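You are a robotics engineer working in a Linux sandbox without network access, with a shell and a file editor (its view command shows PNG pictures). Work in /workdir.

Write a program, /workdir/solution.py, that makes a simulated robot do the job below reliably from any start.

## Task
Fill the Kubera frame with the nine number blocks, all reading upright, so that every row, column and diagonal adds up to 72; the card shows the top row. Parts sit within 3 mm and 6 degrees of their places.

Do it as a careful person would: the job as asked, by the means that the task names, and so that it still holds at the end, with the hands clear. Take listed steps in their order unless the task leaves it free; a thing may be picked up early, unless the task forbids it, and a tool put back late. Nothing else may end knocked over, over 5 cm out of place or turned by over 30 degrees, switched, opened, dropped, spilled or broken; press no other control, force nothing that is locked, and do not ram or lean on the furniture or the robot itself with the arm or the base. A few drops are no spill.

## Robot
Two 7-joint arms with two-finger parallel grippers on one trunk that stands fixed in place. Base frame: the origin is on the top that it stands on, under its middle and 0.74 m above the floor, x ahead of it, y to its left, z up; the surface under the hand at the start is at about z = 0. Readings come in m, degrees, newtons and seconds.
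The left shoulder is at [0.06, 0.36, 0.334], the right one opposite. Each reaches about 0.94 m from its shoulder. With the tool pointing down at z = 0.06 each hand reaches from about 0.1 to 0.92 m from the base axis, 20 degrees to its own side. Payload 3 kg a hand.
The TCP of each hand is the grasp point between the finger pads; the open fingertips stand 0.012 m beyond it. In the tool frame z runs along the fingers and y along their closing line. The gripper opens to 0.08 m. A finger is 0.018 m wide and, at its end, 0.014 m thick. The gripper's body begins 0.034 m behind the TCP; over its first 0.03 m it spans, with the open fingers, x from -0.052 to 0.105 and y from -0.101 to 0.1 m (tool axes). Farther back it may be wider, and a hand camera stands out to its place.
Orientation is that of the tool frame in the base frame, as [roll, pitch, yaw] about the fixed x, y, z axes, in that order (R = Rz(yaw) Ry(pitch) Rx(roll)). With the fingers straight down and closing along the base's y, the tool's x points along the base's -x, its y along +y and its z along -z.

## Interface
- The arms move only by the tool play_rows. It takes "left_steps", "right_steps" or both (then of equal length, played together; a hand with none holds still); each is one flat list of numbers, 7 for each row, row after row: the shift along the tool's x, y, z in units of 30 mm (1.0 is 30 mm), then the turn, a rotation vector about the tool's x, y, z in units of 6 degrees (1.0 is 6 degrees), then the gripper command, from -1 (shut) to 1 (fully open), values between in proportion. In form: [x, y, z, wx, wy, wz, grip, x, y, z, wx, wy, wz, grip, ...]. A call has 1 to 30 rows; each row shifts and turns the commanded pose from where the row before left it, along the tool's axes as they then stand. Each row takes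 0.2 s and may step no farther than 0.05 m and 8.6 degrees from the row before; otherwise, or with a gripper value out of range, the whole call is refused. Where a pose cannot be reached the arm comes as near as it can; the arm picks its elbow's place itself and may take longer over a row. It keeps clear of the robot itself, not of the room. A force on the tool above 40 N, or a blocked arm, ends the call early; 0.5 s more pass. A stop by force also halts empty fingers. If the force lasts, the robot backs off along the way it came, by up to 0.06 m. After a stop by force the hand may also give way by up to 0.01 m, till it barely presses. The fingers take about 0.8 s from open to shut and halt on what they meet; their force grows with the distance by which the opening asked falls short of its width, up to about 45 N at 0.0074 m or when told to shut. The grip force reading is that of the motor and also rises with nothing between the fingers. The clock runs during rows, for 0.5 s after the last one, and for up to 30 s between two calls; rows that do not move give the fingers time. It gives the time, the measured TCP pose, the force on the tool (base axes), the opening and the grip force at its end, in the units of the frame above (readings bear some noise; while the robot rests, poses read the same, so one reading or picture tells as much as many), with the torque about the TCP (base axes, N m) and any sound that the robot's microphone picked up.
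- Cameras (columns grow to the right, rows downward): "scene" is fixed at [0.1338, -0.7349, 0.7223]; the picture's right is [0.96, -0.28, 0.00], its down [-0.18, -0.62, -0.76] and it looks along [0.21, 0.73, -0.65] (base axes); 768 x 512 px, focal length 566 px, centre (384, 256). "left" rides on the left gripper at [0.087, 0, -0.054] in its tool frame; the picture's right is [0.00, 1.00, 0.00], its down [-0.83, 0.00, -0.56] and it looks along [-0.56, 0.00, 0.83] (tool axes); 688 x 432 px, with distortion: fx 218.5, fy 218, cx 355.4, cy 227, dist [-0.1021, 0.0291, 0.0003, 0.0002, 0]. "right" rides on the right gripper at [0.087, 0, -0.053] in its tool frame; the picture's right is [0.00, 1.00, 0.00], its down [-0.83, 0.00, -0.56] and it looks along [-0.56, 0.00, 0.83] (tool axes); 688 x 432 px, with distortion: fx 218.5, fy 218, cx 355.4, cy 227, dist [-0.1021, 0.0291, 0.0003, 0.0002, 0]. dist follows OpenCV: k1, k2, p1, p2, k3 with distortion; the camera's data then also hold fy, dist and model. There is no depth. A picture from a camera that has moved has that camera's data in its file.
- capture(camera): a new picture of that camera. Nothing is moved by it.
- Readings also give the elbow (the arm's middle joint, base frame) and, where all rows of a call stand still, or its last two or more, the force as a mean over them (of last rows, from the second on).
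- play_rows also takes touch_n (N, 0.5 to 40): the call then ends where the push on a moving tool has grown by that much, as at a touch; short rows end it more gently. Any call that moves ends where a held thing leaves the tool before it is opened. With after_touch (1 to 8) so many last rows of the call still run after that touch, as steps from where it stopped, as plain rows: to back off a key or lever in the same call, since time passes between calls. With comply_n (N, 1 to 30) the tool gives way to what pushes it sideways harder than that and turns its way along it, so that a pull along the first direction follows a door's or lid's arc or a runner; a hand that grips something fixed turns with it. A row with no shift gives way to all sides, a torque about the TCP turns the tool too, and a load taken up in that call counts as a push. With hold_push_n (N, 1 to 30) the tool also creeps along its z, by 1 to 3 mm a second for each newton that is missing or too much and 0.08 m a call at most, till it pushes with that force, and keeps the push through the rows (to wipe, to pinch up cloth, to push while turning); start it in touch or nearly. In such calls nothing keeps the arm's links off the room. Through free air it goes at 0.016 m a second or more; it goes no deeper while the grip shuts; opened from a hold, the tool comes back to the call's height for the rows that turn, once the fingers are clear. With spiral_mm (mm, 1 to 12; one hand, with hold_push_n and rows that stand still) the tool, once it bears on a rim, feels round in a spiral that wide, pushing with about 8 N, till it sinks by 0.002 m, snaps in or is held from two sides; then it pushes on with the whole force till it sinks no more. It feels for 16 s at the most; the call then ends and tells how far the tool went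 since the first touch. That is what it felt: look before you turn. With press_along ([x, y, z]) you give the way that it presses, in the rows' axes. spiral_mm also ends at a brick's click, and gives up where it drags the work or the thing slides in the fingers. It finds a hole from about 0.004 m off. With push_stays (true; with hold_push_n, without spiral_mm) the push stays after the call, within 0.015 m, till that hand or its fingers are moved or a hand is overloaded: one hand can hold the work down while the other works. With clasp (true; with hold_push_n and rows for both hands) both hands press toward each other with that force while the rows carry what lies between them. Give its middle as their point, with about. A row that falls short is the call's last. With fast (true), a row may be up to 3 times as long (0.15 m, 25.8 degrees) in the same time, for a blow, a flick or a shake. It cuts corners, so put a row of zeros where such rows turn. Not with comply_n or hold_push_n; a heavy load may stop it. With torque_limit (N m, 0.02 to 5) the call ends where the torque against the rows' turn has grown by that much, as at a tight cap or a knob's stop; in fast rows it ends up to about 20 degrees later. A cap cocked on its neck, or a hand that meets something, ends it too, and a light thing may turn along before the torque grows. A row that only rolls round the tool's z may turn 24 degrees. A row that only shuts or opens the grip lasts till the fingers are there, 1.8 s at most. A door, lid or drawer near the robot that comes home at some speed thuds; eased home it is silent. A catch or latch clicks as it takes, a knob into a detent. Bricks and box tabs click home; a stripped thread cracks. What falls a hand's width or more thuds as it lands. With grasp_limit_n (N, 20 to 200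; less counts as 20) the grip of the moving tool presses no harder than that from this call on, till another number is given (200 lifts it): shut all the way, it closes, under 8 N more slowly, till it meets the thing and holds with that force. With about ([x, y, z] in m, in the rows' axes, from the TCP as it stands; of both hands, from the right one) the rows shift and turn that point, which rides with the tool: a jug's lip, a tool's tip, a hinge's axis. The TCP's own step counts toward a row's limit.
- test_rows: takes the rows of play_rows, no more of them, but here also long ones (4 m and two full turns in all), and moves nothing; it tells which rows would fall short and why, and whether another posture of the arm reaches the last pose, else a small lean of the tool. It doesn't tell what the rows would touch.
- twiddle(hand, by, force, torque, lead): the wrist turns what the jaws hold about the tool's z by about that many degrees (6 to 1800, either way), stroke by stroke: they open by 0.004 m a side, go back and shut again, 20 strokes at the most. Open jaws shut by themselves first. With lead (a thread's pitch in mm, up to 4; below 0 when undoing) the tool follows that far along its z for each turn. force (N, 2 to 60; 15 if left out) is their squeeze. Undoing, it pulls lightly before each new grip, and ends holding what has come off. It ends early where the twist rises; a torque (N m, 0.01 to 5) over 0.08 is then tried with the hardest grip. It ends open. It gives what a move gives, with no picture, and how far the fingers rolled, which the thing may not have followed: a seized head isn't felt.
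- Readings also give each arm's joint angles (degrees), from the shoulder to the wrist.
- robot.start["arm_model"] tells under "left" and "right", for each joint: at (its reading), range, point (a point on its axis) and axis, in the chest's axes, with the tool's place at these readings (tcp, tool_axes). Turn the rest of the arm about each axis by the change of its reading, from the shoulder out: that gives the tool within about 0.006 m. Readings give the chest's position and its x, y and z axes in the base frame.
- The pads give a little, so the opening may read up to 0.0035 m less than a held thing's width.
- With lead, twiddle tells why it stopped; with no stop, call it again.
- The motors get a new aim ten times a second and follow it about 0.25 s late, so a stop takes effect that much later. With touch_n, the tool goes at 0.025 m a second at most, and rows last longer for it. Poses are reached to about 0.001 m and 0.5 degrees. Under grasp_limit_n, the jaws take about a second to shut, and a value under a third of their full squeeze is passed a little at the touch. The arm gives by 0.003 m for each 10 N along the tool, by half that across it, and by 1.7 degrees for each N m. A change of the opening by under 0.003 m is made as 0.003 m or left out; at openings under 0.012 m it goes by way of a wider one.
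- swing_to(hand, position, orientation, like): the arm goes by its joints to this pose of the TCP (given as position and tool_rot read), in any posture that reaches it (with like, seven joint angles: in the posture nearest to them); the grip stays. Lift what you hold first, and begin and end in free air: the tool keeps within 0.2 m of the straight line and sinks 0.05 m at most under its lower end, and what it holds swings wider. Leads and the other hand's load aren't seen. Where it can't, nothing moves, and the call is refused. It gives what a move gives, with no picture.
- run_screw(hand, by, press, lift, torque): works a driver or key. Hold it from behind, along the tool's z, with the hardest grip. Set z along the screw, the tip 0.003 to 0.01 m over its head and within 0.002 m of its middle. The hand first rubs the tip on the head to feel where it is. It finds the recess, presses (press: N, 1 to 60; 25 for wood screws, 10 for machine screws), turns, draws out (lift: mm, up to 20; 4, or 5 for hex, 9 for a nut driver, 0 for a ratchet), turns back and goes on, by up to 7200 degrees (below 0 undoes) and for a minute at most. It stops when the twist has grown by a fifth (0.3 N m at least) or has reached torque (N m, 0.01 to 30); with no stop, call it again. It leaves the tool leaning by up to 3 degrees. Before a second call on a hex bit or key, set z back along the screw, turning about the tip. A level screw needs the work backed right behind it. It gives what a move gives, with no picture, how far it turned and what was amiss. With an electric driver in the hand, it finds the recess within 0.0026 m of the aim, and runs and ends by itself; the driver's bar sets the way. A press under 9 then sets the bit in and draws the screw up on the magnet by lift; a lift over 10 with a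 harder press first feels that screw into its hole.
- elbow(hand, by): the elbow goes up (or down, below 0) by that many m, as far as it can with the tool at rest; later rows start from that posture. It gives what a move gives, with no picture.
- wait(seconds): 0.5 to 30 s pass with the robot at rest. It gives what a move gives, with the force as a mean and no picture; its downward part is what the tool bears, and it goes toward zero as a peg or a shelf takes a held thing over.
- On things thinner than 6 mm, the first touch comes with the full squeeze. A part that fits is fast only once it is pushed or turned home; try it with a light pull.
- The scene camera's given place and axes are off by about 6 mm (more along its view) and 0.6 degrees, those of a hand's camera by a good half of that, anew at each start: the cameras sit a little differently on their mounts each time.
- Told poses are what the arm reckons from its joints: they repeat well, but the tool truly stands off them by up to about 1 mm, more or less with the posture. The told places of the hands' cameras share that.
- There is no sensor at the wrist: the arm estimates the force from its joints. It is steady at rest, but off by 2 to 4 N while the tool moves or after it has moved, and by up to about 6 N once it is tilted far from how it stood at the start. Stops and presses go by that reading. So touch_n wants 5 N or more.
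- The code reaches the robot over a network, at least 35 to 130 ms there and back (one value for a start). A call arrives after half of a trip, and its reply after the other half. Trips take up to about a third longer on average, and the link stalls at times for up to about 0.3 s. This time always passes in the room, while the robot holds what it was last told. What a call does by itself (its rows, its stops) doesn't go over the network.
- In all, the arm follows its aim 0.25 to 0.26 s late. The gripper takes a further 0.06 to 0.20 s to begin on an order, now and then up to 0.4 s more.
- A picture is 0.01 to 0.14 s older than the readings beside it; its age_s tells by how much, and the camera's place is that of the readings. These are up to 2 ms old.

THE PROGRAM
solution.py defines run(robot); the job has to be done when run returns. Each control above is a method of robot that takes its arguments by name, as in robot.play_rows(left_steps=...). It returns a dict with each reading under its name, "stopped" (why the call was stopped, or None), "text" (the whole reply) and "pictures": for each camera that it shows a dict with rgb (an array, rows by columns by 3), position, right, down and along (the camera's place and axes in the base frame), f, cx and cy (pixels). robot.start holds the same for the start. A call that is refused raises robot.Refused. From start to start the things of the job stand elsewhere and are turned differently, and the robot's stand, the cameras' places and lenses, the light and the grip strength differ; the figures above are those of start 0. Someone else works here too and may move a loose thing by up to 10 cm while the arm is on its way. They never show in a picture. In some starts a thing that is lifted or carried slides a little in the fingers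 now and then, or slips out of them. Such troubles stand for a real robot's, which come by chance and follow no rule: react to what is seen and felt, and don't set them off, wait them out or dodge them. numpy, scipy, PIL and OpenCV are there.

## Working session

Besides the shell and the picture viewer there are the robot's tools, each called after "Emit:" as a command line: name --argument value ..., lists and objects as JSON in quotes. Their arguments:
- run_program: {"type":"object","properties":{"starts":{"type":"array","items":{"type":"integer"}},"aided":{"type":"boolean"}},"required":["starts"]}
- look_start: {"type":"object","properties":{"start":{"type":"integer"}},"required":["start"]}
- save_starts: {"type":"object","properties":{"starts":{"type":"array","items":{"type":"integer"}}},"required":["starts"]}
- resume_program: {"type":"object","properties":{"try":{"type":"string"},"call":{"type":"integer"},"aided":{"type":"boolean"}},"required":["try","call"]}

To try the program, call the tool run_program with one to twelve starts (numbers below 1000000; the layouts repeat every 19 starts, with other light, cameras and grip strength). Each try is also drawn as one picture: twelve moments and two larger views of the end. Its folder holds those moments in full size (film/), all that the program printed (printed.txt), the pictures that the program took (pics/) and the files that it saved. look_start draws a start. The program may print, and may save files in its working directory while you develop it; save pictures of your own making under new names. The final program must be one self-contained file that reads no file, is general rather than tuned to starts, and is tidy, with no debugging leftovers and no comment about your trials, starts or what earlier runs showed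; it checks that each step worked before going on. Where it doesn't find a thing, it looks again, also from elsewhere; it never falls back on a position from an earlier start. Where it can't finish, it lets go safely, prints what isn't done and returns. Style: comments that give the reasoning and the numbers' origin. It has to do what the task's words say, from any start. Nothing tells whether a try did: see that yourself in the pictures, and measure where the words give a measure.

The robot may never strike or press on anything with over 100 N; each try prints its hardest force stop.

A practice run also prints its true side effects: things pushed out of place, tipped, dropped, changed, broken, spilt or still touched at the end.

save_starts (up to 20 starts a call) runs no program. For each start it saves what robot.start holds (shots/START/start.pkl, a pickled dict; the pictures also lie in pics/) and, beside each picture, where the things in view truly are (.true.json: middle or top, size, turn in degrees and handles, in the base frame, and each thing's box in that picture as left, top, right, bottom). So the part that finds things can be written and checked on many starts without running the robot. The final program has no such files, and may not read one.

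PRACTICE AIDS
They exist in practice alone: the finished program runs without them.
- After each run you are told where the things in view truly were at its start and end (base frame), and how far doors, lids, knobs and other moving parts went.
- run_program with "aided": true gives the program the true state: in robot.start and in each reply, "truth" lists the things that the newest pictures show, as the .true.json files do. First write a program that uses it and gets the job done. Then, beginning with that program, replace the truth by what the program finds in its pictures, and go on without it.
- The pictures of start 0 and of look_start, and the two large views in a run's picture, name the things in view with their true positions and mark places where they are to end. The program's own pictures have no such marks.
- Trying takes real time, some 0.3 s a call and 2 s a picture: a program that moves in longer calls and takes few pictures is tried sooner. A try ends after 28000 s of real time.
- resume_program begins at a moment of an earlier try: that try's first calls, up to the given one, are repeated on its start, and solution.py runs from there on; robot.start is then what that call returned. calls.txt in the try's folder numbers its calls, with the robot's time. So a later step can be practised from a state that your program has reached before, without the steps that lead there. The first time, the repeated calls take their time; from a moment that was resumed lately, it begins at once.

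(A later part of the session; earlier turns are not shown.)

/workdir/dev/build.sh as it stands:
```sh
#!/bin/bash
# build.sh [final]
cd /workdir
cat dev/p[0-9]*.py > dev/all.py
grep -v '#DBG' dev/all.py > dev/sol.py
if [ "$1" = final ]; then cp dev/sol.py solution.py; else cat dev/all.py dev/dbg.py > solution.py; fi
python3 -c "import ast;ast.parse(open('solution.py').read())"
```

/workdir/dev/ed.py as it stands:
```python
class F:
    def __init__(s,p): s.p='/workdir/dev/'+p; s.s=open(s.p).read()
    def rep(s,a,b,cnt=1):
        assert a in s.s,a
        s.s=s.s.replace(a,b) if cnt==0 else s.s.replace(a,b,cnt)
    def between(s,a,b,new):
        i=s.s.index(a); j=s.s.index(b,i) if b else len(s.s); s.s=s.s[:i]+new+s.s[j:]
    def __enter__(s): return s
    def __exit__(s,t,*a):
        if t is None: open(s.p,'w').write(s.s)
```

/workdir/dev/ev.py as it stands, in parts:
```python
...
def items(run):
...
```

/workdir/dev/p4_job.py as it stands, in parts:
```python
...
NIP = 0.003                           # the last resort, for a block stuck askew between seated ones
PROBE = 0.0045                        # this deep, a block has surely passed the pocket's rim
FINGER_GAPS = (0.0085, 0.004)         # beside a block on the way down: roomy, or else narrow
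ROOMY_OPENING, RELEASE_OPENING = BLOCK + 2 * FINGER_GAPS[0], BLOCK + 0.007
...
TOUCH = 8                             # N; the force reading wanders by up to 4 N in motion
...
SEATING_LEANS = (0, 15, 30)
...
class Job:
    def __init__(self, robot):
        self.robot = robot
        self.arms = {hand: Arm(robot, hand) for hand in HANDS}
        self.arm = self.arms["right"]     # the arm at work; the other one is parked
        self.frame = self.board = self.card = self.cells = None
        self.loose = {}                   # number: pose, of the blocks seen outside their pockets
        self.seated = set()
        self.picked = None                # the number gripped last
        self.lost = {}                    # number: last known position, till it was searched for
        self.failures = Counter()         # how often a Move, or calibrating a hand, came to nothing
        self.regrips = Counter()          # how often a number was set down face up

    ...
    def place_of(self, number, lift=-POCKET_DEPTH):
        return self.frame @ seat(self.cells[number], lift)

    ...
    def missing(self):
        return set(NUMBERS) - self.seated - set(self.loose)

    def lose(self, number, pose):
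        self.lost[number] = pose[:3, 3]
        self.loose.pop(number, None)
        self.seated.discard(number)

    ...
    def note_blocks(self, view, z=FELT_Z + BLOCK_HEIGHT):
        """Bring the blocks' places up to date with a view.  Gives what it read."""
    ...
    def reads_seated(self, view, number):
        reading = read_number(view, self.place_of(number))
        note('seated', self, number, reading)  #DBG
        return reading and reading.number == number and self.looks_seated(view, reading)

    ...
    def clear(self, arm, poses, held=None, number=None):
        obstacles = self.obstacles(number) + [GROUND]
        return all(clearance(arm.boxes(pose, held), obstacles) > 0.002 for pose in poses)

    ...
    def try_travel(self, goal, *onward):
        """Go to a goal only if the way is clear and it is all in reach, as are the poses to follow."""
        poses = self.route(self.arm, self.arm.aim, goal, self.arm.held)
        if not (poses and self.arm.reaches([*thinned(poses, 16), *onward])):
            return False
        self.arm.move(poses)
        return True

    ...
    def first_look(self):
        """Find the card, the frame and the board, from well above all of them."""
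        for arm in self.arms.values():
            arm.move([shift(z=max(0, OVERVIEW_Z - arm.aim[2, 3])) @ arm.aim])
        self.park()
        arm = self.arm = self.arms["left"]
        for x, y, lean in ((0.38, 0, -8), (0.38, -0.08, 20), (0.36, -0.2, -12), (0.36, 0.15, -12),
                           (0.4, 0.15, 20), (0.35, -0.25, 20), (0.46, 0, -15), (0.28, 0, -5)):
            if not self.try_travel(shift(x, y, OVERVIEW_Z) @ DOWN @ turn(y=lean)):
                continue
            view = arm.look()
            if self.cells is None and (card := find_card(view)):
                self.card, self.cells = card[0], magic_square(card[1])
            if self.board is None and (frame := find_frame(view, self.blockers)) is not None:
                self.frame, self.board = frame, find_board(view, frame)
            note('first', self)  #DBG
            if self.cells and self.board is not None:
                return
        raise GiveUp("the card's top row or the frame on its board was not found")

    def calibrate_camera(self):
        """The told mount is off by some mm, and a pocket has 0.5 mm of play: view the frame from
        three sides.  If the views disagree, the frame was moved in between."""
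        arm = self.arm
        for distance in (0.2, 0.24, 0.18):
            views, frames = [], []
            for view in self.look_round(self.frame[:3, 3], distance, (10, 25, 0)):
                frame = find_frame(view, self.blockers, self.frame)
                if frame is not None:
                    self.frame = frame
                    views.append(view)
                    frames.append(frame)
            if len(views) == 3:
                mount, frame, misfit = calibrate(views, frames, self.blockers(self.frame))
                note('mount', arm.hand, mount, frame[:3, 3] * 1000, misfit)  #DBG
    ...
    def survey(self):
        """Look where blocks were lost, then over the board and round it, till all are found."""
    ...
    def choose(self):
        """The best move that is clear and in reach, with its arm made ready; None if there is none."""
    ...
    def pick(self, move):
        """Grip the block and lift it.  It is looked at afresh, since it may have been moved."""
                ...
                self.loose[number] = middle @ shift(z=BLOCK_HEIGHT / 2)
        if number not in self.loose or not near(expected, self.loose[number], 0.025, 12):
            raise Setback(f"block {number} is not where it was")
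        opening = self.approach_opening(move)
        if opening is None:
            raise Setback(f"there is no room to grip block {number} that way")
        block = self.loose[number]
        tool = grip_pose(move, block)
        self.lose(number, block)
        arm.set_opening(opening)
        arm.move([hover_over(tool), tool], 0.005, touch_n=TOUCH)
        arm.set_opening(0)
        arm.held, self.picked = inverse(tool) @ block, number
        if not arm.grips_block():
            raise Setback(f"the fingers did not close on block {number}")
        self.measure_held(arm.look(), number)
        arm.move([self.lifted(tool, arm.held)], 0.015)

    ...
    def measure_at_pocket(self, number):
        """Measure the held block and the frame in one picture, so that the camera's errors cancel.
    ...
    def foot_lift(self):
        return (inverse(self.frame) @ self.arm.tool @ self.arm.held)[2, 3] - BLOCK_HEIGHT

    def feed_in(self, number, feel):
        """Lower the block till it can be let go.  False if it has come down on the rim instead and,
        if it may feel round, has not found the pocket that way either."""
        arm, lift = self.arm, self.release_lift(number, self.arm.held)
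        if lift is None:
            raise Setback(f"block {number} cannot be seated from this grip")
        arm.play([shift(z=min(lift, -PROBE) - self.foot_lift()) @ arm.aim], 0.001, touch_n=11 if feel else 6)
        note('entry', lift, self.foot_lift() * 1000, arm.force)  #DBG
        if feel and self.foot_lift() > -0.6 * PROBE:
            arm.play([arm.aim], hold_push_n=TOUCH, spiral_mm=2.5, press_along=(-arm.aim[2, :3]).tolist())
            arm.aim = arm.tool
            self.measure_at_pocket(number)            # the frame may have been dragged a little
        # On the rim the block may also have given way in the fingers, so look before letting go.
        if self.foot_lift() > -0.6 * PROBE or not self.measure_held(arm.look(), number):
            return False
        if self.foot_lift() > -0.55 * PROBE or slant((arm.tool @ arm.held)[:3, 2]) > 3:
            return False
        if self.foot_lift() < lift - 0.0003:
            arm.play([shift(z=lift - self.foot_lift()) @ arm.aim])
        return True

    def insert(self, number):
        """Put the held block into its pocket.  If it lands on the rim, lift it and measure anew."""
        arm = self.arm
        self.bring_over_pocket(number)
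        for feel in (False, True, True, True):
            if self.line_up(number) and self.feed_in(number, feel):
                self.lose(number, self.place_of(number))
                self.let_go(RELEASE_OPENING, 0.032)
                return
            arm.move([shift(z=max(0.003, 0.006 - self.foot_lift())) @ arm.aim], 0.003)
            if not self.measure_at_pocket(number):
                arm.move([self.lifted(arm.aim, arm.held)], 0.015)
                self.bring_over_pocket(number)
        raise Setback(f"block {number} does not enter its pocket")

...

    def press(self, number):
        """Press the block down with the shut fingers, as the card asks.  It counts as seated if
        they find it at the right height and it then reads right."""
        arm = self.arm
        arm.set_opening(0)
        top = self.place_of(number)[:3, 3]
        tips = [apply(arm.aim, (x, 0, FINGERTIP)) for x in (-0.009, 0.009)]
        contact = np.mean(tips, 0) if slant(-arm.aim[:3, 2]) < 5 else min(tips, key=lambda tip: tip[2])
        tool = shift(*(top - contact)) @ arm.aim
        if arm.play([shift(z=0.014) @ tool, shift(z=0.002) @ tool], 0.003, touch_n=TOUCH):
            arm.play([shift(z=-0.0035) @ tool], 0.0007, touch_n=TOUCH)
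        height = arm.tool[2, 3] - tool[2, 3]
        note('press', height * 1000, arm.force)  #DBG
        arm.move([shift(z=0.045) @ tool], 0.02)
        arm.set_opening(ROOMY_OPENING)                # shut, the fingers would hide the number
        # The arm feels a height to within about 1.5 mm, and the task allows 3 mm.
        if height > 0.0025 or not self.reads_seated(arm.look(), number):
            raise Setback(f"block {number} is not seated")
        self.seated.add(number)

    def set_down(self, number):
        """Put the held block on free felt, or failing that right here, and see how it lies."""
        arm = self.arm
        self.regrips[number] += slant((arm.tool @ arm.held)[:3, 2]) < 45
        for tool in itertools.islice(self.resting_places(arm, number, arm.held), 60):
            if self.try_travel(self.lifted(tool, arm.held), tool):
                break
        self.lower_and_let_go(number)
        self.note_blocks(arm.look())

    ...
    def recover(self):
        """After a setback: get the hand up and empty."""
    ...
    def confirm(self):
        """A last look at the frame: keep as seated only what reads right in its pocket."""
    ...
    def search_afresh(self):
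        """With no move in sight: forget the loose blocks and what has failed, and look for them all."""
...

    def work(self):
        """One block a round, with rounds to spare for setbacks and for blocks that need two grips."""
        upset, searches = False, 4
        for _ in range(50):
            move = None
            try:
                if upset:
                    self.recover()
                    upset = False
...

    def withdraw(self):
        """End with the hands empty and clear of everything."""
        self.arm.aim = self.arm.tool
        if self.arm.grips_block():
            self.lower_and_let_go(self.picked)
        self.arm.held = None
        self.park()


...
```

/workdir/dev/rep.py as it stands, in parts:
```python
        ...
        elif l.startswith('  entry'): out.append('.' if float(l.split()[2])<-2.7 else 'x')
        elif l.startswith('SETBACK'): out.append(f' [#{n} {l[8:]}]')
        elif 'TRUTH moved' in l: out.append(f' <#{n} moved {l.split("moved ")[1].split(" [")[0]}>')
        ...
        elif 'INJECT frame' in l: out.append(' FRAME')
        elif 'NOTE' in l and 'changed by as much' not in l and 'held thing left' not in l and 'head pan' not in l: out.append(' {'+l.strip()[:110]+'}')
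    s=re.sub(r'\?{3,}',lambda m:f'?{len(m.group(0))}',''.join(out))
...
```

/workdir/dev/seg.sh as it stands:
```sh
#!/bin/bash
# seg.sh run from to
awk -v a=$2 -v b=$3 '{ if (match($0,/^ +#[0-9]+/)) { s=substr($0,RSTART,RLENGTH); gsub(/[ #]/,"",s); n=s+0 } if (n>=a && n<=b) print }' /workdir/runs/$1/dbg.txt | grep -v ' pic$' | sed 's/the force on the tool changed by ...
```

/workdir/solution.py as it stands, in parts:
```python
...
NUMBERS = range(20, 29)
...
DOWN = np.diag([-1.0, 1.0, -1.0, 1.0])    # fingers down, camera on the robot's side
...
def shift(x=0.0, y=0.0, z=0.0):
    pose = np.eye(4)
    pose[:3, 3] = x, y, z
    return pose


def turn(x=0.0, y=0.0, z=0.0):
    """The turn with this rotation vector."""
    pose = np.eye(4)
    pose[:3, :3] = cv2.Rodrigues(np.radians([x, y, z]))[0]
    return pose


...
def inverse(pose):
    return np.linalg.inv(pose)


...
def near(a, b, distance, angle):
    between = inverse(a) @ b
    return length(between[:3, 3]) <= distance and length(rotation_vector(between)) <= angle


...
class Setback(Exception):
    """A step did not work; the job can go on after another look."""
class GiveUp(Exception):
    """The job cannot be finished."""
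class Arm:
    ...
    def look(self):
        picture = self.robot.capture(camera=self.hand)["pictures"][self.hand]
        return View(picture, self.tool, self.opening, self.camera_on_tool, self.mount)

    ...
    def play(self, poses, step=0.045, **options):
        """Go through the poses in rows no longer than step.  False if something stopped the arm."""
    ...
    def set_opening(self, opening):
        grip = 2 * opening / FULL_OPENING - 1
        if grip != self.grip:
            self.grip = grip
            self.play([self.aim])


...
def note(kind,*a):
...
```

View /tmp/m.png

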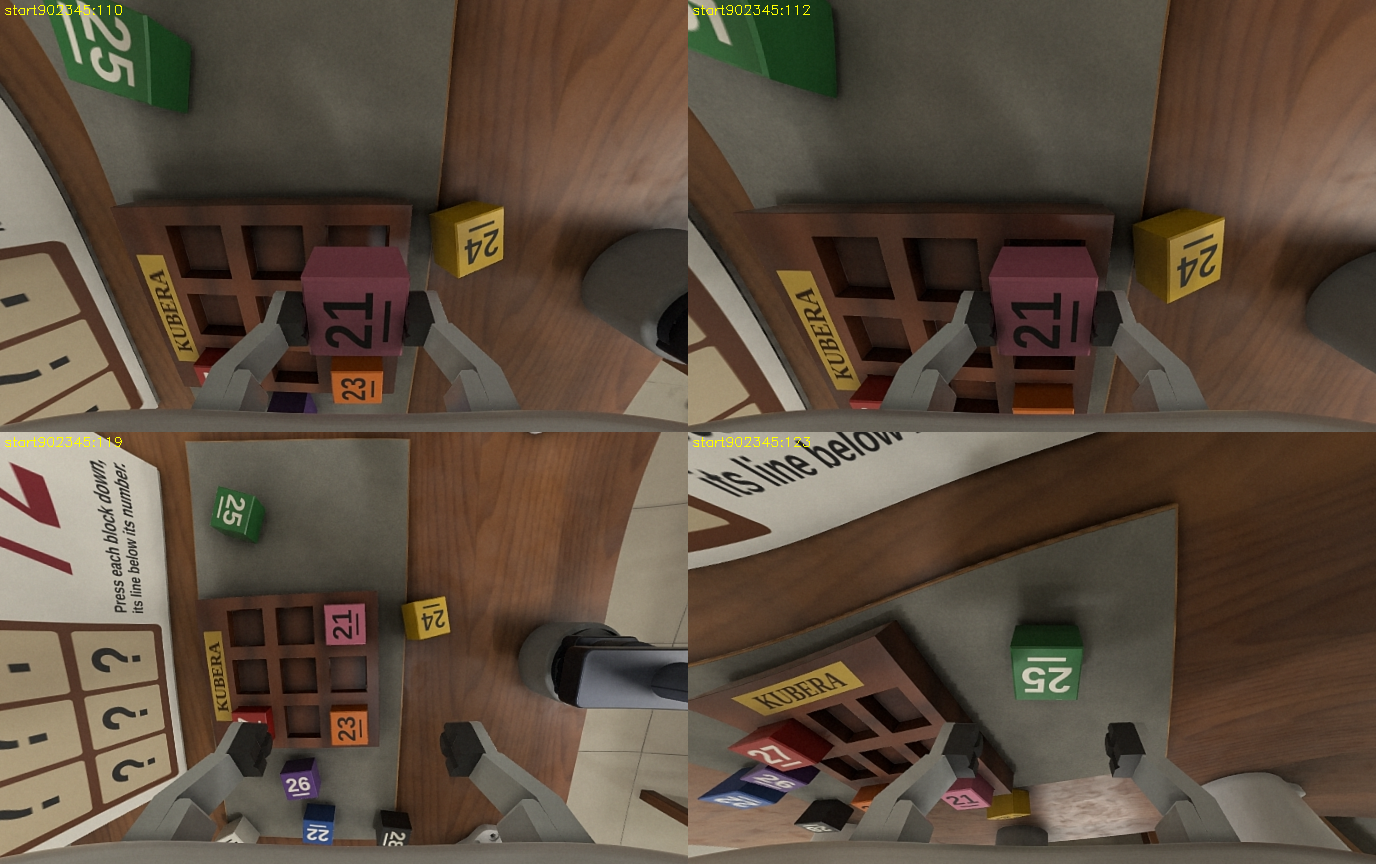

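```bash
cd /workdir/dev; cp -r /workdir/dev /tmp/dev_backup_022 2>/dev/null; cat > /tmp/e.py <<'EOF'
from ed import F
with F('p4_job.py') as f:
    f.rep("""        self.seated = set()
""","""        self.seated, self.pressed = set(), set()
""")
    f.rep("""        self.lose(number, block)
        arm.set_opening(opening)
""","""        self.lose(number, block)
        self.pressed.discard(number)
        arm.set_opening(opening)
""")
    f.between("        if feel and self.foot_lift() > -0.6 * PROBE:","        # On the rim the block may also",'''        # Push straight before feeling round: a block that is only tight would drag the frame along.
        for spiral in ({}, {"spiral_mm": 2.5}):
            if feel and self.foot_lift() > -ENTERED:
                arm.play([arm.aim] * 2, hold_push_n=TOUCH, press_along=(-arm.aim[2, :3]).tolist(), **spiral)
                arm.aim = arm.tool
                note('pushed', spiral, self.foot_lift() * 1000, arm.force)  #DBG
                self.measure_at_pocket(number)
''')
    f.rep("if self.foot_lift() > -0.6 * PROBE or not self.measure_held","if self.foot_lift() > -ENTERED or not self.measure_held")
    f.rep("if self.foot_lift() > -0.55 * PROBE or","if self.foot_lift() > -0.9 * ENTERED or")
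    f.rep("PROBE = 0.0045                        # this deep, a block has surely passed the pocket's rim",
"""# With its bevel and the arm's error, a block on a pocket's rim can seem to be 2 mm in.  So it is
# fed in to PROBE at least, and has to get as deep as ENTERED.
PROBE, ENTERED = 0.0045, 0.0027""")
    f.rep("""        arm = self.arm
        arm.set_opening(0)
        top = self.place_of""","""        arm = self.arm
        self.pressed.add(number)
        arm.set_opening(0)
        top = self.place_of""")
    f.between("        # The arm feels a height","    def set_down(",'''        view = arm.look()
        # The arm feels a height to within about 1.5 mm, and the task allows 3 mm.
        if height > 0.0025 or not self.reads_seated(view, number):
            self.seated.discard(number)
            self.loose[number] = shift(z=max(0, height)) @ self.place_of(number)
            self.note_blocks(view)
            raise Setback(f"block {number} is not seated")
        self.seated.add(number)

    def press_fallen(self, number):
        """Press a block that has dropped into its pocket by itself."""
        arm = self.arm
        self.pressed.add(number)
        arm.set_opening(0)
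        tools = [self.place_of(number) @ shift(z=0.045) @ turn(z=side) @ DOWN @ turn(y=lean)
                 for lean, side in itertools.product(SEATING_LEANS, range(0, 360, 90))]
        for tool in sorted(tools, key=arm.strain):
            low = shift(z=-0.03) @ tool
            if self.clear(arm, [low], number=number) and self.try_travel(tool, low):
                self.press(number)
                break
        arm.set_opening(ROOMY_OPENING)

''')
    f.between("    def work(self):","    def withdraw(",'''    def carry_out(self, move):
        note('MOVE', move)  #DBG
        self.pick(move)
        if move.direct:
            self.insert(move.number)
            self.press(move.number)
        else:
            self.set_down(move.number)

    def work(self):
        """One step a round.  A dozen rounds do the job; the rest are for second grips and setbacks."""
        upset, searches = False, 4
        for _ in range(80):
            move = None
            try:
                if upset:
                    self.recover()
                    upset = False
                if self.cells is None or self.board is None:
                    self.first_look()
                elif self.missing() & set(self.lost):
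                    self.survey()
                elif self.seated - self.pressed:
                    self.press_fallen(min(self.seated - self.pressed))
                elif len(self.seated) == len(NUMBERS):
                    if self.confirm():
                        return
                elif move := self.choose():
                    self.carry_out(move)
                elif searches:
                    note('MOVE', move)  #DBG
                    searches -= 1
                    self.search_afresh()
                else:
                    raise GiveUp("the other blocks cannot be found or reached")
            except (Setback, self.robot.Refused) as setback:
                print(f"Setback: {setback}.")
                note('SETBACK', setback)  #DBG
                self.failures[move] += 0.5
                upset = True
        raise GiveUp("there were too many setbacks")

''')
EOF
PYTHONPATH=. python3 /tmp/e.py; bash build.sh; python3 unused.py
sed -i "s/        elif l.startswith('SETBACK')/        elif l.startswith('  pushed'): out.append(('@' if 'spiral' in l else 'p')+re.findall(r'} ([-\\\\d.]+)',l)[0][:-2]+';')\n        elif l.startswith('SETBACK')/; s/and 'head pan' not in l:/and 'head pan' not in l and 'since the first touch' not in l:/" rep.py; grep -n pushed rep.py
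cat > hook_seat.py <<'EOF'

_line_up=Job.line_up; _H={'n':Counter(),'rng':None}
def _hook(self,number):
    arm=self.arm
    if _H['rng'] is None: _H['rng']=np.random.default_rng(int(abs(arm.mount[0])*1e5))
    rng=_H['rng']; _H['n'][number]+=1; k=_H['n'][number]
    if number in (21,22,24) and k==1:
        ok=_line_up(self,number); yaw=0 if number==21 else rng.choice([-4.5,4.5])
        arm.play([self.place_of(number,.0015)@turn(z=yaw)@inverse(arm.held)])
        held,arm.held=arm.held,None; arm.set_opening(.048); arm.play([shift(z=.02)@arm.aim]); arm.set_opening(0); arm.held=held
        t=_S['truth'][number]
        raise Setback(f'injected drop z={t["centre"][2]} tilt={t["tilt"]} yaw={t["yaw"]}')
    if number in (23,25,26,28) and k<3:
        a=rng.uniform(0,6.3); self.frame=self.frame@shift(.0012*np.cos(a),.0012*np.sin(a))
    return _line_up(self,number)
Job.line_up=_hook
EOF
cat hook_seat.py >> ../solution.py; sed -i '/print(f"Setback/d' ../solution.py
```

```text
undefined set()
14:        elif l.startswith('  pushed'): out.append(('@' if 'spiral' in l else 'p')+re.findall(r'} ([-\d.]+)',l)[0][:-2]+';')
```

Emit:
run_program --starts '[5013,5008,5016,5009]' --aided true

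```text
start 5013: the program ran to its end; ended at 647 s after 443 calls; force stops 0; side effects: none; picture: runs/023_start5013/film.png
truly, at the start (base frame, m): kubera frame middle [0.335, 0.015, 0.021], turned -90.0 degrees; red number block middle [0.335, -0.207, 0.024], turned -6.0 degrees; white number block middle [0.441, 0.271, 0.024], turned 33.0 degrees; green number block middle [0.397, -0.163, 0.024], turned 74.0 degrees; blue number block middle [0.316, 0.236, 0.024], turned -4.0 degrees; yellow number block middle [0.185, -0.05, 0.02], turned 12.0 degrees; purple number block middle [0.337, 0.16, 0.024], turned -170.0 degrees; orange number block middle [0.331, -0.13, 0.024], turned -80.0 degrees; black number block middle [0.211, 0.247, 0.024], turned 81.0 degrees; pink number block middle [0.432, 0.158, 0.024], turned -48.0 degrees; number square card middle [0.608, -0.023, 0.133], turned -92.0 degrees; grey felt board middle [0.335, 0.015, 0.005], turned -90.0 degrees
truly, at the end (base frame, m): kubera frame middle [0.335, 0.015, 0.021], turned -90.0 degrees; red number block middle [0.38, 0.073, 0.036], turned -90.0 degrees; white number block middle [0.38, 0.016, 0.036], turned -90.0 degrees; green number block middle [0.379, -0.042, 0.036], turned -89.0 degrees; blue number block middle [0.323, 0.073, 0.036], turned -90.0 degrees; yellow number block middle [0.323, 0.015, 0.036], turned -90.0 degrees; purple number block middle [0.323, -0.042, 0.036], turned -90.0 degrees; orange number block middle [0.265, 0.072, 0.036], turned -90.0 degrees; black number block middle [0.265, 0.015, 0.036], turned -90.0 degrees; pink number block middle [0.266, -0.042, 0.036], turned -90.0 degrees
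The square is complete.

start 5008: the program ran to its end; ended at 461 s after 308 calls; force stops 0; side effects: none; picture: runs/023_start5008/film.png
truly, at the start (base frame, m): kubera frame middle [0.328, -0.088, 0.021], turned -88.0 degrees; red number block middle [0.369, -0.312, 0.024], turned -15.0 degrees; white number block middle [0.2, 0.103, 0.024], turned 73.0 degrees; green number block middle [0.361, -0.227, 0.024], turned 28.0 degrees; blue number block middle [0.383, 0.127, 0.024], turned -32.0 degrees; yellow number block middle [0.228, -0.379, 0.02], turned 173.0 degrees; purple number block middle [0.33, 0.041, 0.024], turned 180.0 degrees; orange number block middle [0.43, -0.305, 0.024], turned 102.0 degrees; black number block middle [0.295, 0.103, 0.024], turned 63.0 degrees; pink number block middle [0.408, 0.059, 0.024], turned -100.0 degrees; number square card middle [0.595, -0.089, 0.133], turned -87.0 degrees; grey felt board middle [0.328, -0.088, 0.005], turned -88.0 degrees
truly, at the end (base frame, m): kubera frame middle [0.328, -0.088, 0.021], turned -88.0 degrees; red number block middle [0.372, -0.03, 0.036], turned -88.0 degrees; white number block middle [0.373, -0.087, 0.036], turned -89.0 degrees; green number block middle [0.374, -0.145, 0.036], turned -88.0 degrees; blue number block middle [0.315, -0.032, 0.036], turned -88.0 degrees; yellow number block middle [0.316, -0.087, 0.04], turned -88.0 degrees; purple number block middle [0.318, -0.146, 0.036], turned -88.0 degrees; orange number block middle [0.258, -0.033, 0.036], turned -88.0 degrees; black number block middle [0.259, -0.09, 0.036], turned -88.0 degrees; pink number block middle [0.261, -0.147, 0.036], turned -88.0 degrees
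Cannot go on: the other blocks cannot be found or reached.
Not done: blocks [24] are not in their pockets.

start 5016: the program ran to its end; ended at 500 s after 345 calls; force stops 0; side effects: none; picture: runs/023_start5016/film.png
truly, at the start (base frame, m): kubera frame middle [0.335, -0.085, 0.021], turned -90.0 degrees; red number block middle [0.359, -0.294, 0.024], turned -24.0 degrees; white number block middle [0.429, 0.206, 0.02], turned 47.0 degrees; green number block middle [0.457, -0.229, 0.024], turned -143.0 degrees; blue number block middle [0.417, 0.137, 0.024], turned 82.0 degrees; yellow number block middle [0.339, -0.371, 0.021], turned 30.0 degrees; purple number block middle [0.354, 0.09, 0.024], turned -160.0 degrees; orange number block middle [0.371, -0.223, 0.024], turned 48.0 degrees; black number block middle [0.206, 0.083, 0.024], turned 13.0 degrees; pink number block middle [0.419, 0.06, 0.024], turned -102.0 degrees; number square card middle [0.605, -0.083, 0.133], turned -88.0 degrees; grey felt board middle [0.335, -0.085, 0.005], turned -90.0 degrees
truly, at the end (base frame, m): kubera frame middle [0.335, -0.082, 0.021], turned -86.0 degrees; red number block middle [0.376, -0.023, 0.036], turned -86.0 degrees; white number block middle [0.379, -0.08, 0.036], turned -86.0 degrees; green number block middle [0.384, -0.137, 0.036], turned -86.0 degrees; blue number block middle [0.32, -0.026, 0.036], turned -86.0 degrees; yellow number block middle [0.323, -0.083, 0.036], turned -86.0 degrees; purple number block middle [0.326, -0.14, 0.036], turned -86.0 degrees; orange number block middle [0.263, -0.03, 0.036], turned -86.0 degrees; black number block middle [0.266, -0.087, 0.036], turned -85.0 degrees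; pink number block middle [0.27, -0.143, 0.036], turned -86.0 degrees
The square is complete.

start 5009: the program ran to its end; ended at 599 s after 394 calls; force stops 0; side effects: none; picture: runs/023_start5009/film.png
truly, at the start (base frame, m): kubera frame middle [0.27, -0.107, 0.021], turned -90.0 degrees; red number block middle [0.388, -0.315, 0.024], turned -55.0 degrees; white number block middle [0.164, 0.118, 0.024], turned -72.0 degrees; green number block middle [0.369, -0.244, 0.024], turned 174.0 degrees; blue number block middle [0.364, 0.123, 0.024], turned 83.0 degrees; yellow number block middle [0.185, -0.285, 0.024], turned 69.0 degrees; purple number block middle [0.265, 0.058, 0.024], turned 149.0 degrees; orange number block middle [0.272, -0.297, 0.024], turned 96.0 degrees; black number block middle [0.422, 0.214, 0.015], turned 132.0 degrees; pink number block middle [0.351, 0.059, 0.024], turned 92.0 degrees; number square card middle [0.543, -0.164, 0.133], turned -92.0 degrees; grey felt board middle [0.285, -0.1, 0.005], turned -89.0 degrees
truly, at the end (base frame, m): kubera frame middle [0.27, -0.107, 0.021], turned -90.0 degrees; red number block middle [0.315, -0.049, 0.036], turned -90.0 degrees; white number block middle [0.314, -0.107, 0.036], turned -90.0 degrees; green number block middle [0.315, -0.163, 0.036], turned -90.0 degrees; blue number block middle [0.258, -0.05, 0.036], turned -90.0 degrees; yellow number block middle [0.258, -0.107, 0.036], turned -90.0 degrees; purple number block middle [0.258, -0.164, 0.036], turned -90.0 degrees; orange number block middle [0.2, -0.05, 0.036], turned -90.0 degrees; black number block middle [0.201, -0.107, 0.036], turned -90.0 degrees; pink number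 block middle [0.201, -0.164, 0.036], turned -90.0 degrees
The square is complete.
```

```bash
cd /workdir/dev; bash build.sh final; python3 rep.py 023
```

```text
023_start5008  None 25lx. 23l. 27l. 21l [#121 injected drop z=0.036 tilt=0 yaw=-88.0] 26l. 22l [#178 injected drop z=0.036 tilt=0 yaw=-88.0] 20r. 28r. 24rL30s [#272 injected drop z=0.04 tilt=10 yaw=-88.0] None None None => Not done: blocks [24] are not in their pockets.
023_start5009  None 23lx. 21l [#75 injected drop z=0.036 tilt=0 yaw=-90.0]? 27lL15. 25rL15x. 22r [#174 injected drop z=0.041 tilt=12 yaw=-90.0] 20r. 28rL15xxp-4.9; 22rL15 [#237 block 22 is not where it was] 22r. 26lx. 24lL-15(relay135) 24ls [#332 injected drop z=0.041 tilt=16 yaw=-90.0] None 24ls(relay90) 24ls. => The square is complete.
023_start5013  None 25lxxp-0.7;@-12.0; 27l. 21l [#97 the block left the fingers] 23lx. 21lL15s [#151 injected drop z=0.041 tilt=17 yaw=-90.0] 21lL15. 20lx. 22r [#243 injected drop z=0.036 tilt=0 yaw=-90.0] 26r. 28rsx. 24r(relay0) [#318 the block left the fingers] 24rs [#340 injected drop z=0.041 tilt=17 yaw=-90.0] None None 24rs(relay180) [#373 there is no room to grip block 24 that way] None 24rs(relay180) 24rsx. => The square is complete.
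023_start5016  None 23l. 27l. 21l [#103 injected drop z=0.036 tilt=0 yaw=-90.0] 25lL15xxp-1.8; <#140 moved kubera frame>@-11.9; 26lx. 20r. 22r [#239 injected drop z=0.038 tilt=7 yaw=-86.0] 28rxxp-0.7;@-11.6; 22r [#279 block 22 is not where it was] 24r(relay0) 24rs [#325 injected drop z=0.036 tilt=0 yaw=-86.0] => The square is complete.
```

```bash
cd /workdir/dev; cat > /tmp/e.py <<'EOF'
from ed import F
with F('p4_job.py') as f:
    f.rep("    def press(self, number):","    def press(self, number, force=TOUCH):")
    f.rep("shift(z=0.002) @ tool], 0.003, touch_n=TOUCH)","shift(z=0.002) @ tool], 0.003, touch_n=force)")
    f.rep("[shift(z=-0.0035) @ tool], 0.0007, touch_n=TOUCH)","[shift(z=-0.0035) @ tool], 0.0007, touch_n=force)")
    f.rep('''    def press_fallen(self, number):
        """Press a block that has dropped into its pocket by itself."""
''','''    def fallen(self):
        """The blocks that have dropped into their own pockets, flat or wedged, and await a press."""
        wedged = {number for number, pose in self.loose.items() if near(pose, self.place_of(number), 0.016, 22)}
        return (self.seated | wedged) - self.pressed

    def press_fallen(self, number):
''')
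    f.rep("""                self.press(number)
                break
""","""                self.lose(number, self.place_of(number))
                self.press(number, 2 * TOUCH)
                break
""")
    f.rep("""                elif self.seated - self.pressed:
                    self.press_fallen(min(self.seated - self.pressed))""","""                elif self.fallen():
                    self.press_fallen(min(self.fallen()))""")
    f.rep("wedged = {number for number, pose in self.loose.items() if near(pose, self.place_of(number), 0.016, 22)}",
          "wedged = {number for number, pose in self.loose.items()\n                  if near(pose, self.place_of(number), 0.016, 22)}")
EOF
PYTHONPATH=. python3 /tmp/e.py; bash build.sh; bash seg.sh 023_start5009 233 238 | grep -v '^#'; bash seg.sh 023_start5016 134 143 | sed 's/ \[[-0-9, ]*\]$//' | cut -c1-200;  sed -i 's/if number in (23,25,26,28) and k<3/if False/; s/number in (21,22,24) and k==1/number in (21,22,24,26,28) and k==1/' hook_seat.py; cat hook_seat.py >> ../solution.py; sed -i '/print(f"Setback/d' ../solution.py
```

```text
seated 28 28 0.98440105 [-0.54 0.96 -1.17] [0.62 0.61 -0.53]
MOVE Move(number=22, hand='right', side=90, lean=15, depth=0.015, direct=True)
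blocks 21S:0.98,e2 22:0.98,e1,T11 23S:0.99,e1 25S:0.98,e1 26:0.99,e1 27S:0.98,e1 28S:0.99,e1 missing []
SETBACK block 22 is not where it was
#134  l t 194.900 [0.3793, -0.1459, 0.0633] 0.040 [-0.6, 1.7, -0.4]
lineup [0.80 -0.20] [0.23 -0.12 -0.12]
#135  l t 196.700 [0.3799, -0.145, 0.0636] 0.040 [-1.1, 1.2, 0.0]
lineup [-0.10 0.41] [0.23 -0.12 -0.12]
#136  l t 198.200 [0.3801, -0.1447, 0.0627] 0.040 [-0.7, 0.9, 0.8]
lineup [-0.45 0.42] [-0.16 -0.02 -0.12]
#137  l t 200.000 [0.3794, -0.1451, 0.0632] 0.040 [-0.6, 0.3, 0.7]
lineup [-0.05 -0.28] [-0.16 -0.02 -0.12]
#138  l t 202.200 [0.3795, -0.1448, 0.0605] 0.040 [-0.2, 1.4, 1.7]
#138 NOTE stopped in row 8 (left hand): TOUCH
entry -0.012 -1.316 [-0.20 1.40 1.70]
#139  l t 203.200 [0.3797, -0.1447, 0.06] 0.040 [-1.2, 4.5, 7.3]
pushed {} -1.821 [-1.20 4.50 7.30]
frame [322.22 -85.10 33.33] [-0.00 0.01 0.30] 0.830 202
held 25 1 [2.53 0.12 -1.12] change [-0.02 -0.00 0.01] [0.02 -0.01 0.03]
TRUTH moved kubera frame [0.335, -0.085, 0.021] [0.335, -0.082, 0.021] -86.000
#141  l t 220.800 [0.3833, -0.139, 0.0496] 0.040 [-5.0, 3.6, 7.4]
#141 NOTE the left tool went since the first touch: [0.0037, 0.0058, -0.0001]
pushed {'spiral_mm': 2.5} -11.994 [-5.00 3.60 7.40]
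frame [322.00 -83.28 33.46] [-0.09 0.12 3.76] 0.774 177
held 25 1 [2.63 0.15 -1.26] change [0.10 0.03 -0.14] [0.14 0.43 0.22]
held 25 1 [2.62 0.15 -1.27] change [-0.00 0.00 -0.00] [0.02 0.01 0.03]
```

Emit:
run_program --starts '[5013,5008,5016,5009]' --aided true

```text
start 5013: the program ran to its end; ended at 748 s after 432 calls; force stops 0; side effects: none; picture: runs/024_start5013/film.png
truly, at the start (base frame, m): kubera frame middle [0.335, 0.015, 0.021], turned -90.0 degrees; red number block middle [0.335, -0.207, 0.024], turned -6.0 degrees; white number block middle [0.441, 0.271, 0.024], turned 33.0 degrees; green number block middle [0.397, -0.163, 0.024], turned 74.0 degrees; blue number block middle [0.316, 0.236, 0.024], turned -4.0 degrees; yellow number block middle [0.185, -0.05, 0.02], turned 12.0 degrees; purple number block middle [0.337, 0.16, 0.024], turned -170.0 degrees; orange number block middle [0.331, -0.13, 0.024], turned -80.0 degrees; black number block middle [0.211, 0.247, 0.024], turned 81.0 degrees; pink number block middle [0.432, 0.158, 0.024], turned -48.0 degrees; number square card middle [0.608, -0.023, 0.133], turned -92.0 degrees; grey felt board middle [0.335, 0.015, 0.005], turned -90.0 degrees
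truly, at the end (base frame, m): kubera frame middle [0.335, 0.015, 0.021], turned -90.0 degrees; red number block middle [0.38, 0.072, 0.036], turned -90.0 degrees; white number block middle [0.38, 0.015, 0.036], turned -90.0 degrees; green number block middle [0.38, -0.042, 0.036], turned -90.0 degrees; blue number block middle [0.323, 0.073, 0.036], turned -90.0 degrees; yellow number block middle [0.323, 0.015, 0.036], turned -90.0 degrees; purple number block middle [0.323, -0.042, 0.036], turned -90.0 degrees; orange number block middle [0.266, 0.072, 0.036], turned -90.0 degrees; black number block middle [0.266, 0.015, 0.036], turned -90.0 degrees; pink number block middle [0.266, -0.042, 0.036], turned -90.0 degrees
The square is complete.

start 5008: the program ran to its end; ended at 626 s after 397 calls; force stops 0; side effects: none; picture: runs/024_start5008/film.png
truly, at the start (base frame, m): kubera frame middle [0.328, -0.088, 0.021], turned -88.0 degrees; red number block middle [0.369, -0.312, 0.024], turned -15.0 degrees; white number block middle [0.2, 0.103, 0.024], turned 73.0 degrees; green number block middle [0.361, -0.227, 0.024], turned 28.0 degrees; blue number block middle [0.383, 0.127, 0.024], turned -32.0 degrees; yellow number block middle [0.228, -0.379, 0.02], turned 173.0 degrees; purple number block middle [0.33, 0.041, 0.024], turned 180.0 degrees; orange number block middle [0.43, -0.305, 0.024], turned 102.0 degrees; black number block middle [0.295, 0.103, 0.024], turned 63.0 degrees; pink number block middle [0.408, 0.059, 0.024], turned -100.0 degrees; number square card middle [0.595, -0.089, 0.133], turned -87.0 degrees; grey felt board middle [0.328, -0.088, 0.005], turned -88.0 degrees
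truly, at the end (base frame, m): kubera frame middle [0.328, -0.089, 0.021], turned -88.0 degrees; red number block middle [0.372, -0.03, 0.036], turned -88.0 degrees; white number block middle [0.373, -0.087, 0.036], turned -88.0 degrees; green number block middle [0.375, -0.144, 0.036], turned -89.0 degrees; blue number block middle [0.314, -0.032, 0.036], turned -88.0 degrees; yellow number block middle [0.316, -0.089, 0.036], turned -88.0 degrees; purple number block middle [0.318, -0.146, 0.036], turned -88.0 degrees; orange number block middle [0.257, -0.033, 0.036], turned -88.0 degrees; black number block middle [0.259, -0.091, 0.036], turned -88.0 degrees; pink number block middle [0.261, -0.147, 0.036], turned -88.0 degrees
The square is complete.

start 5016: the program ran to its end; ended at 494 s after 331 calls; force stops 0; side effects: none; picture: runs/024_start5016/film.png
truly, at the start (base frame, m): kubera frame middle [0.335, -0.085, 0.021], turned -90.0 degrees; red number block middle [0.359, -0.294, 0.024], turned -24.0 degrees; white number block middle [0.429, 0.206, 0.02], turned 47.0 degrees; green number block middle [0.457, -0.229, 0.024], turned -143.0 degrees; blue number block middle [0.417, 0.137, 0.024], turned 82.0 degrees; yellow number block middle [0.339, -0.371, 0.021], turned 30.0 degrees; purple number block middle [0.354, 0.09, 0.024], turned -160.0 degrees; orange number block middle [0.371, -0.223, 0.024], turned 48.0 degrees; black number block middle [0.206, 0.083, 0.024], turned 13.0 degrees; pink number block middle [0.419, 0.06, 0.024], turned -102.0 degrees; number square card middle [0.605, -0.083, 0.133], turned -88.0 degrees; grey felt board middle [0.335, -0.085, 0.005], turned -90.0 degrees
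truly, at the end (base frame, m): kubera frame middle [0.335, -0.085, 0.021], turned -90.0 degrees; red number block middle [0.38, -0.028, 0.036], turned -90.0 degrees; white number block middle [0.38, -0.085, 0.036], turned -90.0 degrees; green number block middle [0.38, -0.142, 0.036], turned -90.0 degrees; blue number block middle [0.323, -0.028, 0.036], turned -90.0 degrees; yellow number block middle [0.323, -0.085, 0.036], turned -90.0 degrees; purple number block middle [0.323, -0.142, 0.036], turned -90.0 degrees; orange number block middle [0.266, -0.028, 0.036], turned -90.0 degrees; black number block middle [0.266, -0.085, 0.036], turned -90.0 degrees; pink number block middle [0.266, -0.142, 0.036], turned -90.0 degrees
The square is complete.

start 5009: the program ran to its end; ended at 512 s after 328 calls; force stops 0; side effects: none; picture: runs/024_start5009/film.png
truly, at the start (base frame, m): kubera frame middle [0.27, -0.107, 0.021], turned -90.0 degrees; red number block middle [0.388, -0.315, 0.024], turned -55.0 degrees; white number block middle [0.164, 0.118, 0.024], turned -72.0 degrees; green number block middle [0.369, -0.244, 0.024], turned 174.0 degrees; blue number block middle [0.364, 0.123, 0.024], turned 83.0 degrees; yellow number block middle [0.185, -0.285, 0.024], turned 69.0 degrees; purple number block middle [0.265, 0.058, 0.024], turned 149.0 degrees; orange number block middle [0.272, -0.297, 0.024], turned 96.0 degrees; black number block middle [0.422, 0.214, 0.015], turned 132.0 degrees; pink number block middle [0.351, 0.059, 0.024], turned 92.0 degrees; number square card middle [0.543, -0.164, 0.133], turned -92.0 degrees; grey felt board middle [0.285, -0.1, 0.005], turned -89.0 degrees
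truly, at the end (base frame, m): kubera frame middle [0.27, -0.107, 0.021], turned -90.0 degrees; red number block middle [0.315, -0.05, 0.036], turned -90.0 degrees; white number block middle [0.314, -0.107, 0.036], turned -90.0 degrees; green number block middle [0.314, -0.165, 0.036], turned -90.0 degrees; blue number block middle [0.258, -0.05, 0.036], turned -90.0 degrees; yellow number block middle [0.258, -0.108, 0.036], turned -90.0 degrees; purple number block middle [0.258, -0.164, 0.036], turned -90.0 degrees; orange number block middle [0.201, -0.05, 0.036], turned -90.0 degrees; black number block middle [0.201, -0.107, 0.036], turned -90.0 degrees; pink number block middle [0.201, -0.164, 0.036], turned -90.0 degrees
The square is complete.
```

```bash
cd /workdir/dev; bash build.sh final; python3 rep.py 024
```

```text
024_start5008  None 23l. 25l. 27l. 21l [#143 injected drop z=0.036 tilt=0 yaw=-88.0] 26l [#173 injected drop z=0.036 tilt=0 yaw=-88.0] 22l <#190 moved 22> [#192 the fingers did not close on block 22] 22r [#227 injected drop z=0.036 tilt=0 yaw=-88.0] 20r. 28r [#282 injected drop z=0.042 tilt=20 yaw=-88.0] [#294 block 28 is not seated] 24rL30s [#319 injected drop z=0.036 tilt=0 yaw=-88.0] None 28rs(relay90) 28rs. => The square is complete.
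024_start5009  None 23l. 21l [#68 injected drop z=0.036 tilt=0 yaw=-90.0]? 27lL15. 25ls [#125 there is no room to grip block 25 that way] 25lsx. 22l [#173 injected drop z=0.036 tilt=0 yaw=-90.0] 26l [#203 injected drop z=0.036 tilt=0 yaw=-90.0] 28l [#234 injected drop z=0.036 tilt=0 yaw=-90.0] 20r. 24rL46(relay0) 24rs [#308 injected drop z=0.036 tilt=0 yaw=-90.0] => The square is complete.
024_start5013  None 25l. 27l [#69 the block left the fingers] 21l [#161 injected drop z=0.039 tilt=7 yaw=-90.0] 27lL-15s(relay270) 27l. 23l. 20l. 22r [#304 injected drop z=0.036 tilt=0 yaw=-90.0] 26r [#334 injected drop z=0.036 tilt=0 yaw=-90.0] 28rs [#366 injected drop z=0.036 tilt=0 yaw=-90.0] 24r(relay0) 24rs [#412 injected drop z=0.036 tilt=0 yaw=-90.0] => The square is complete.
024_start5016  None 23l. 27l. 21l [#106 injected drop z=0.036 tilt=0 yaw=-90.0] 25lL15. 26l [#162 injected drop z=0.036 tilt=0 yaw=-90.0] 20r. 22r [#231 injected drop z=0.036 tilt=0 yaw=-90.0] 28r [#263 injected drop z=0.036 tilt=0 yaw=-90.0] 24r(relay0) 24rs [#311 injected drop z=0.036 tilt=0 yaw=-90.0] => The square is complete.
```

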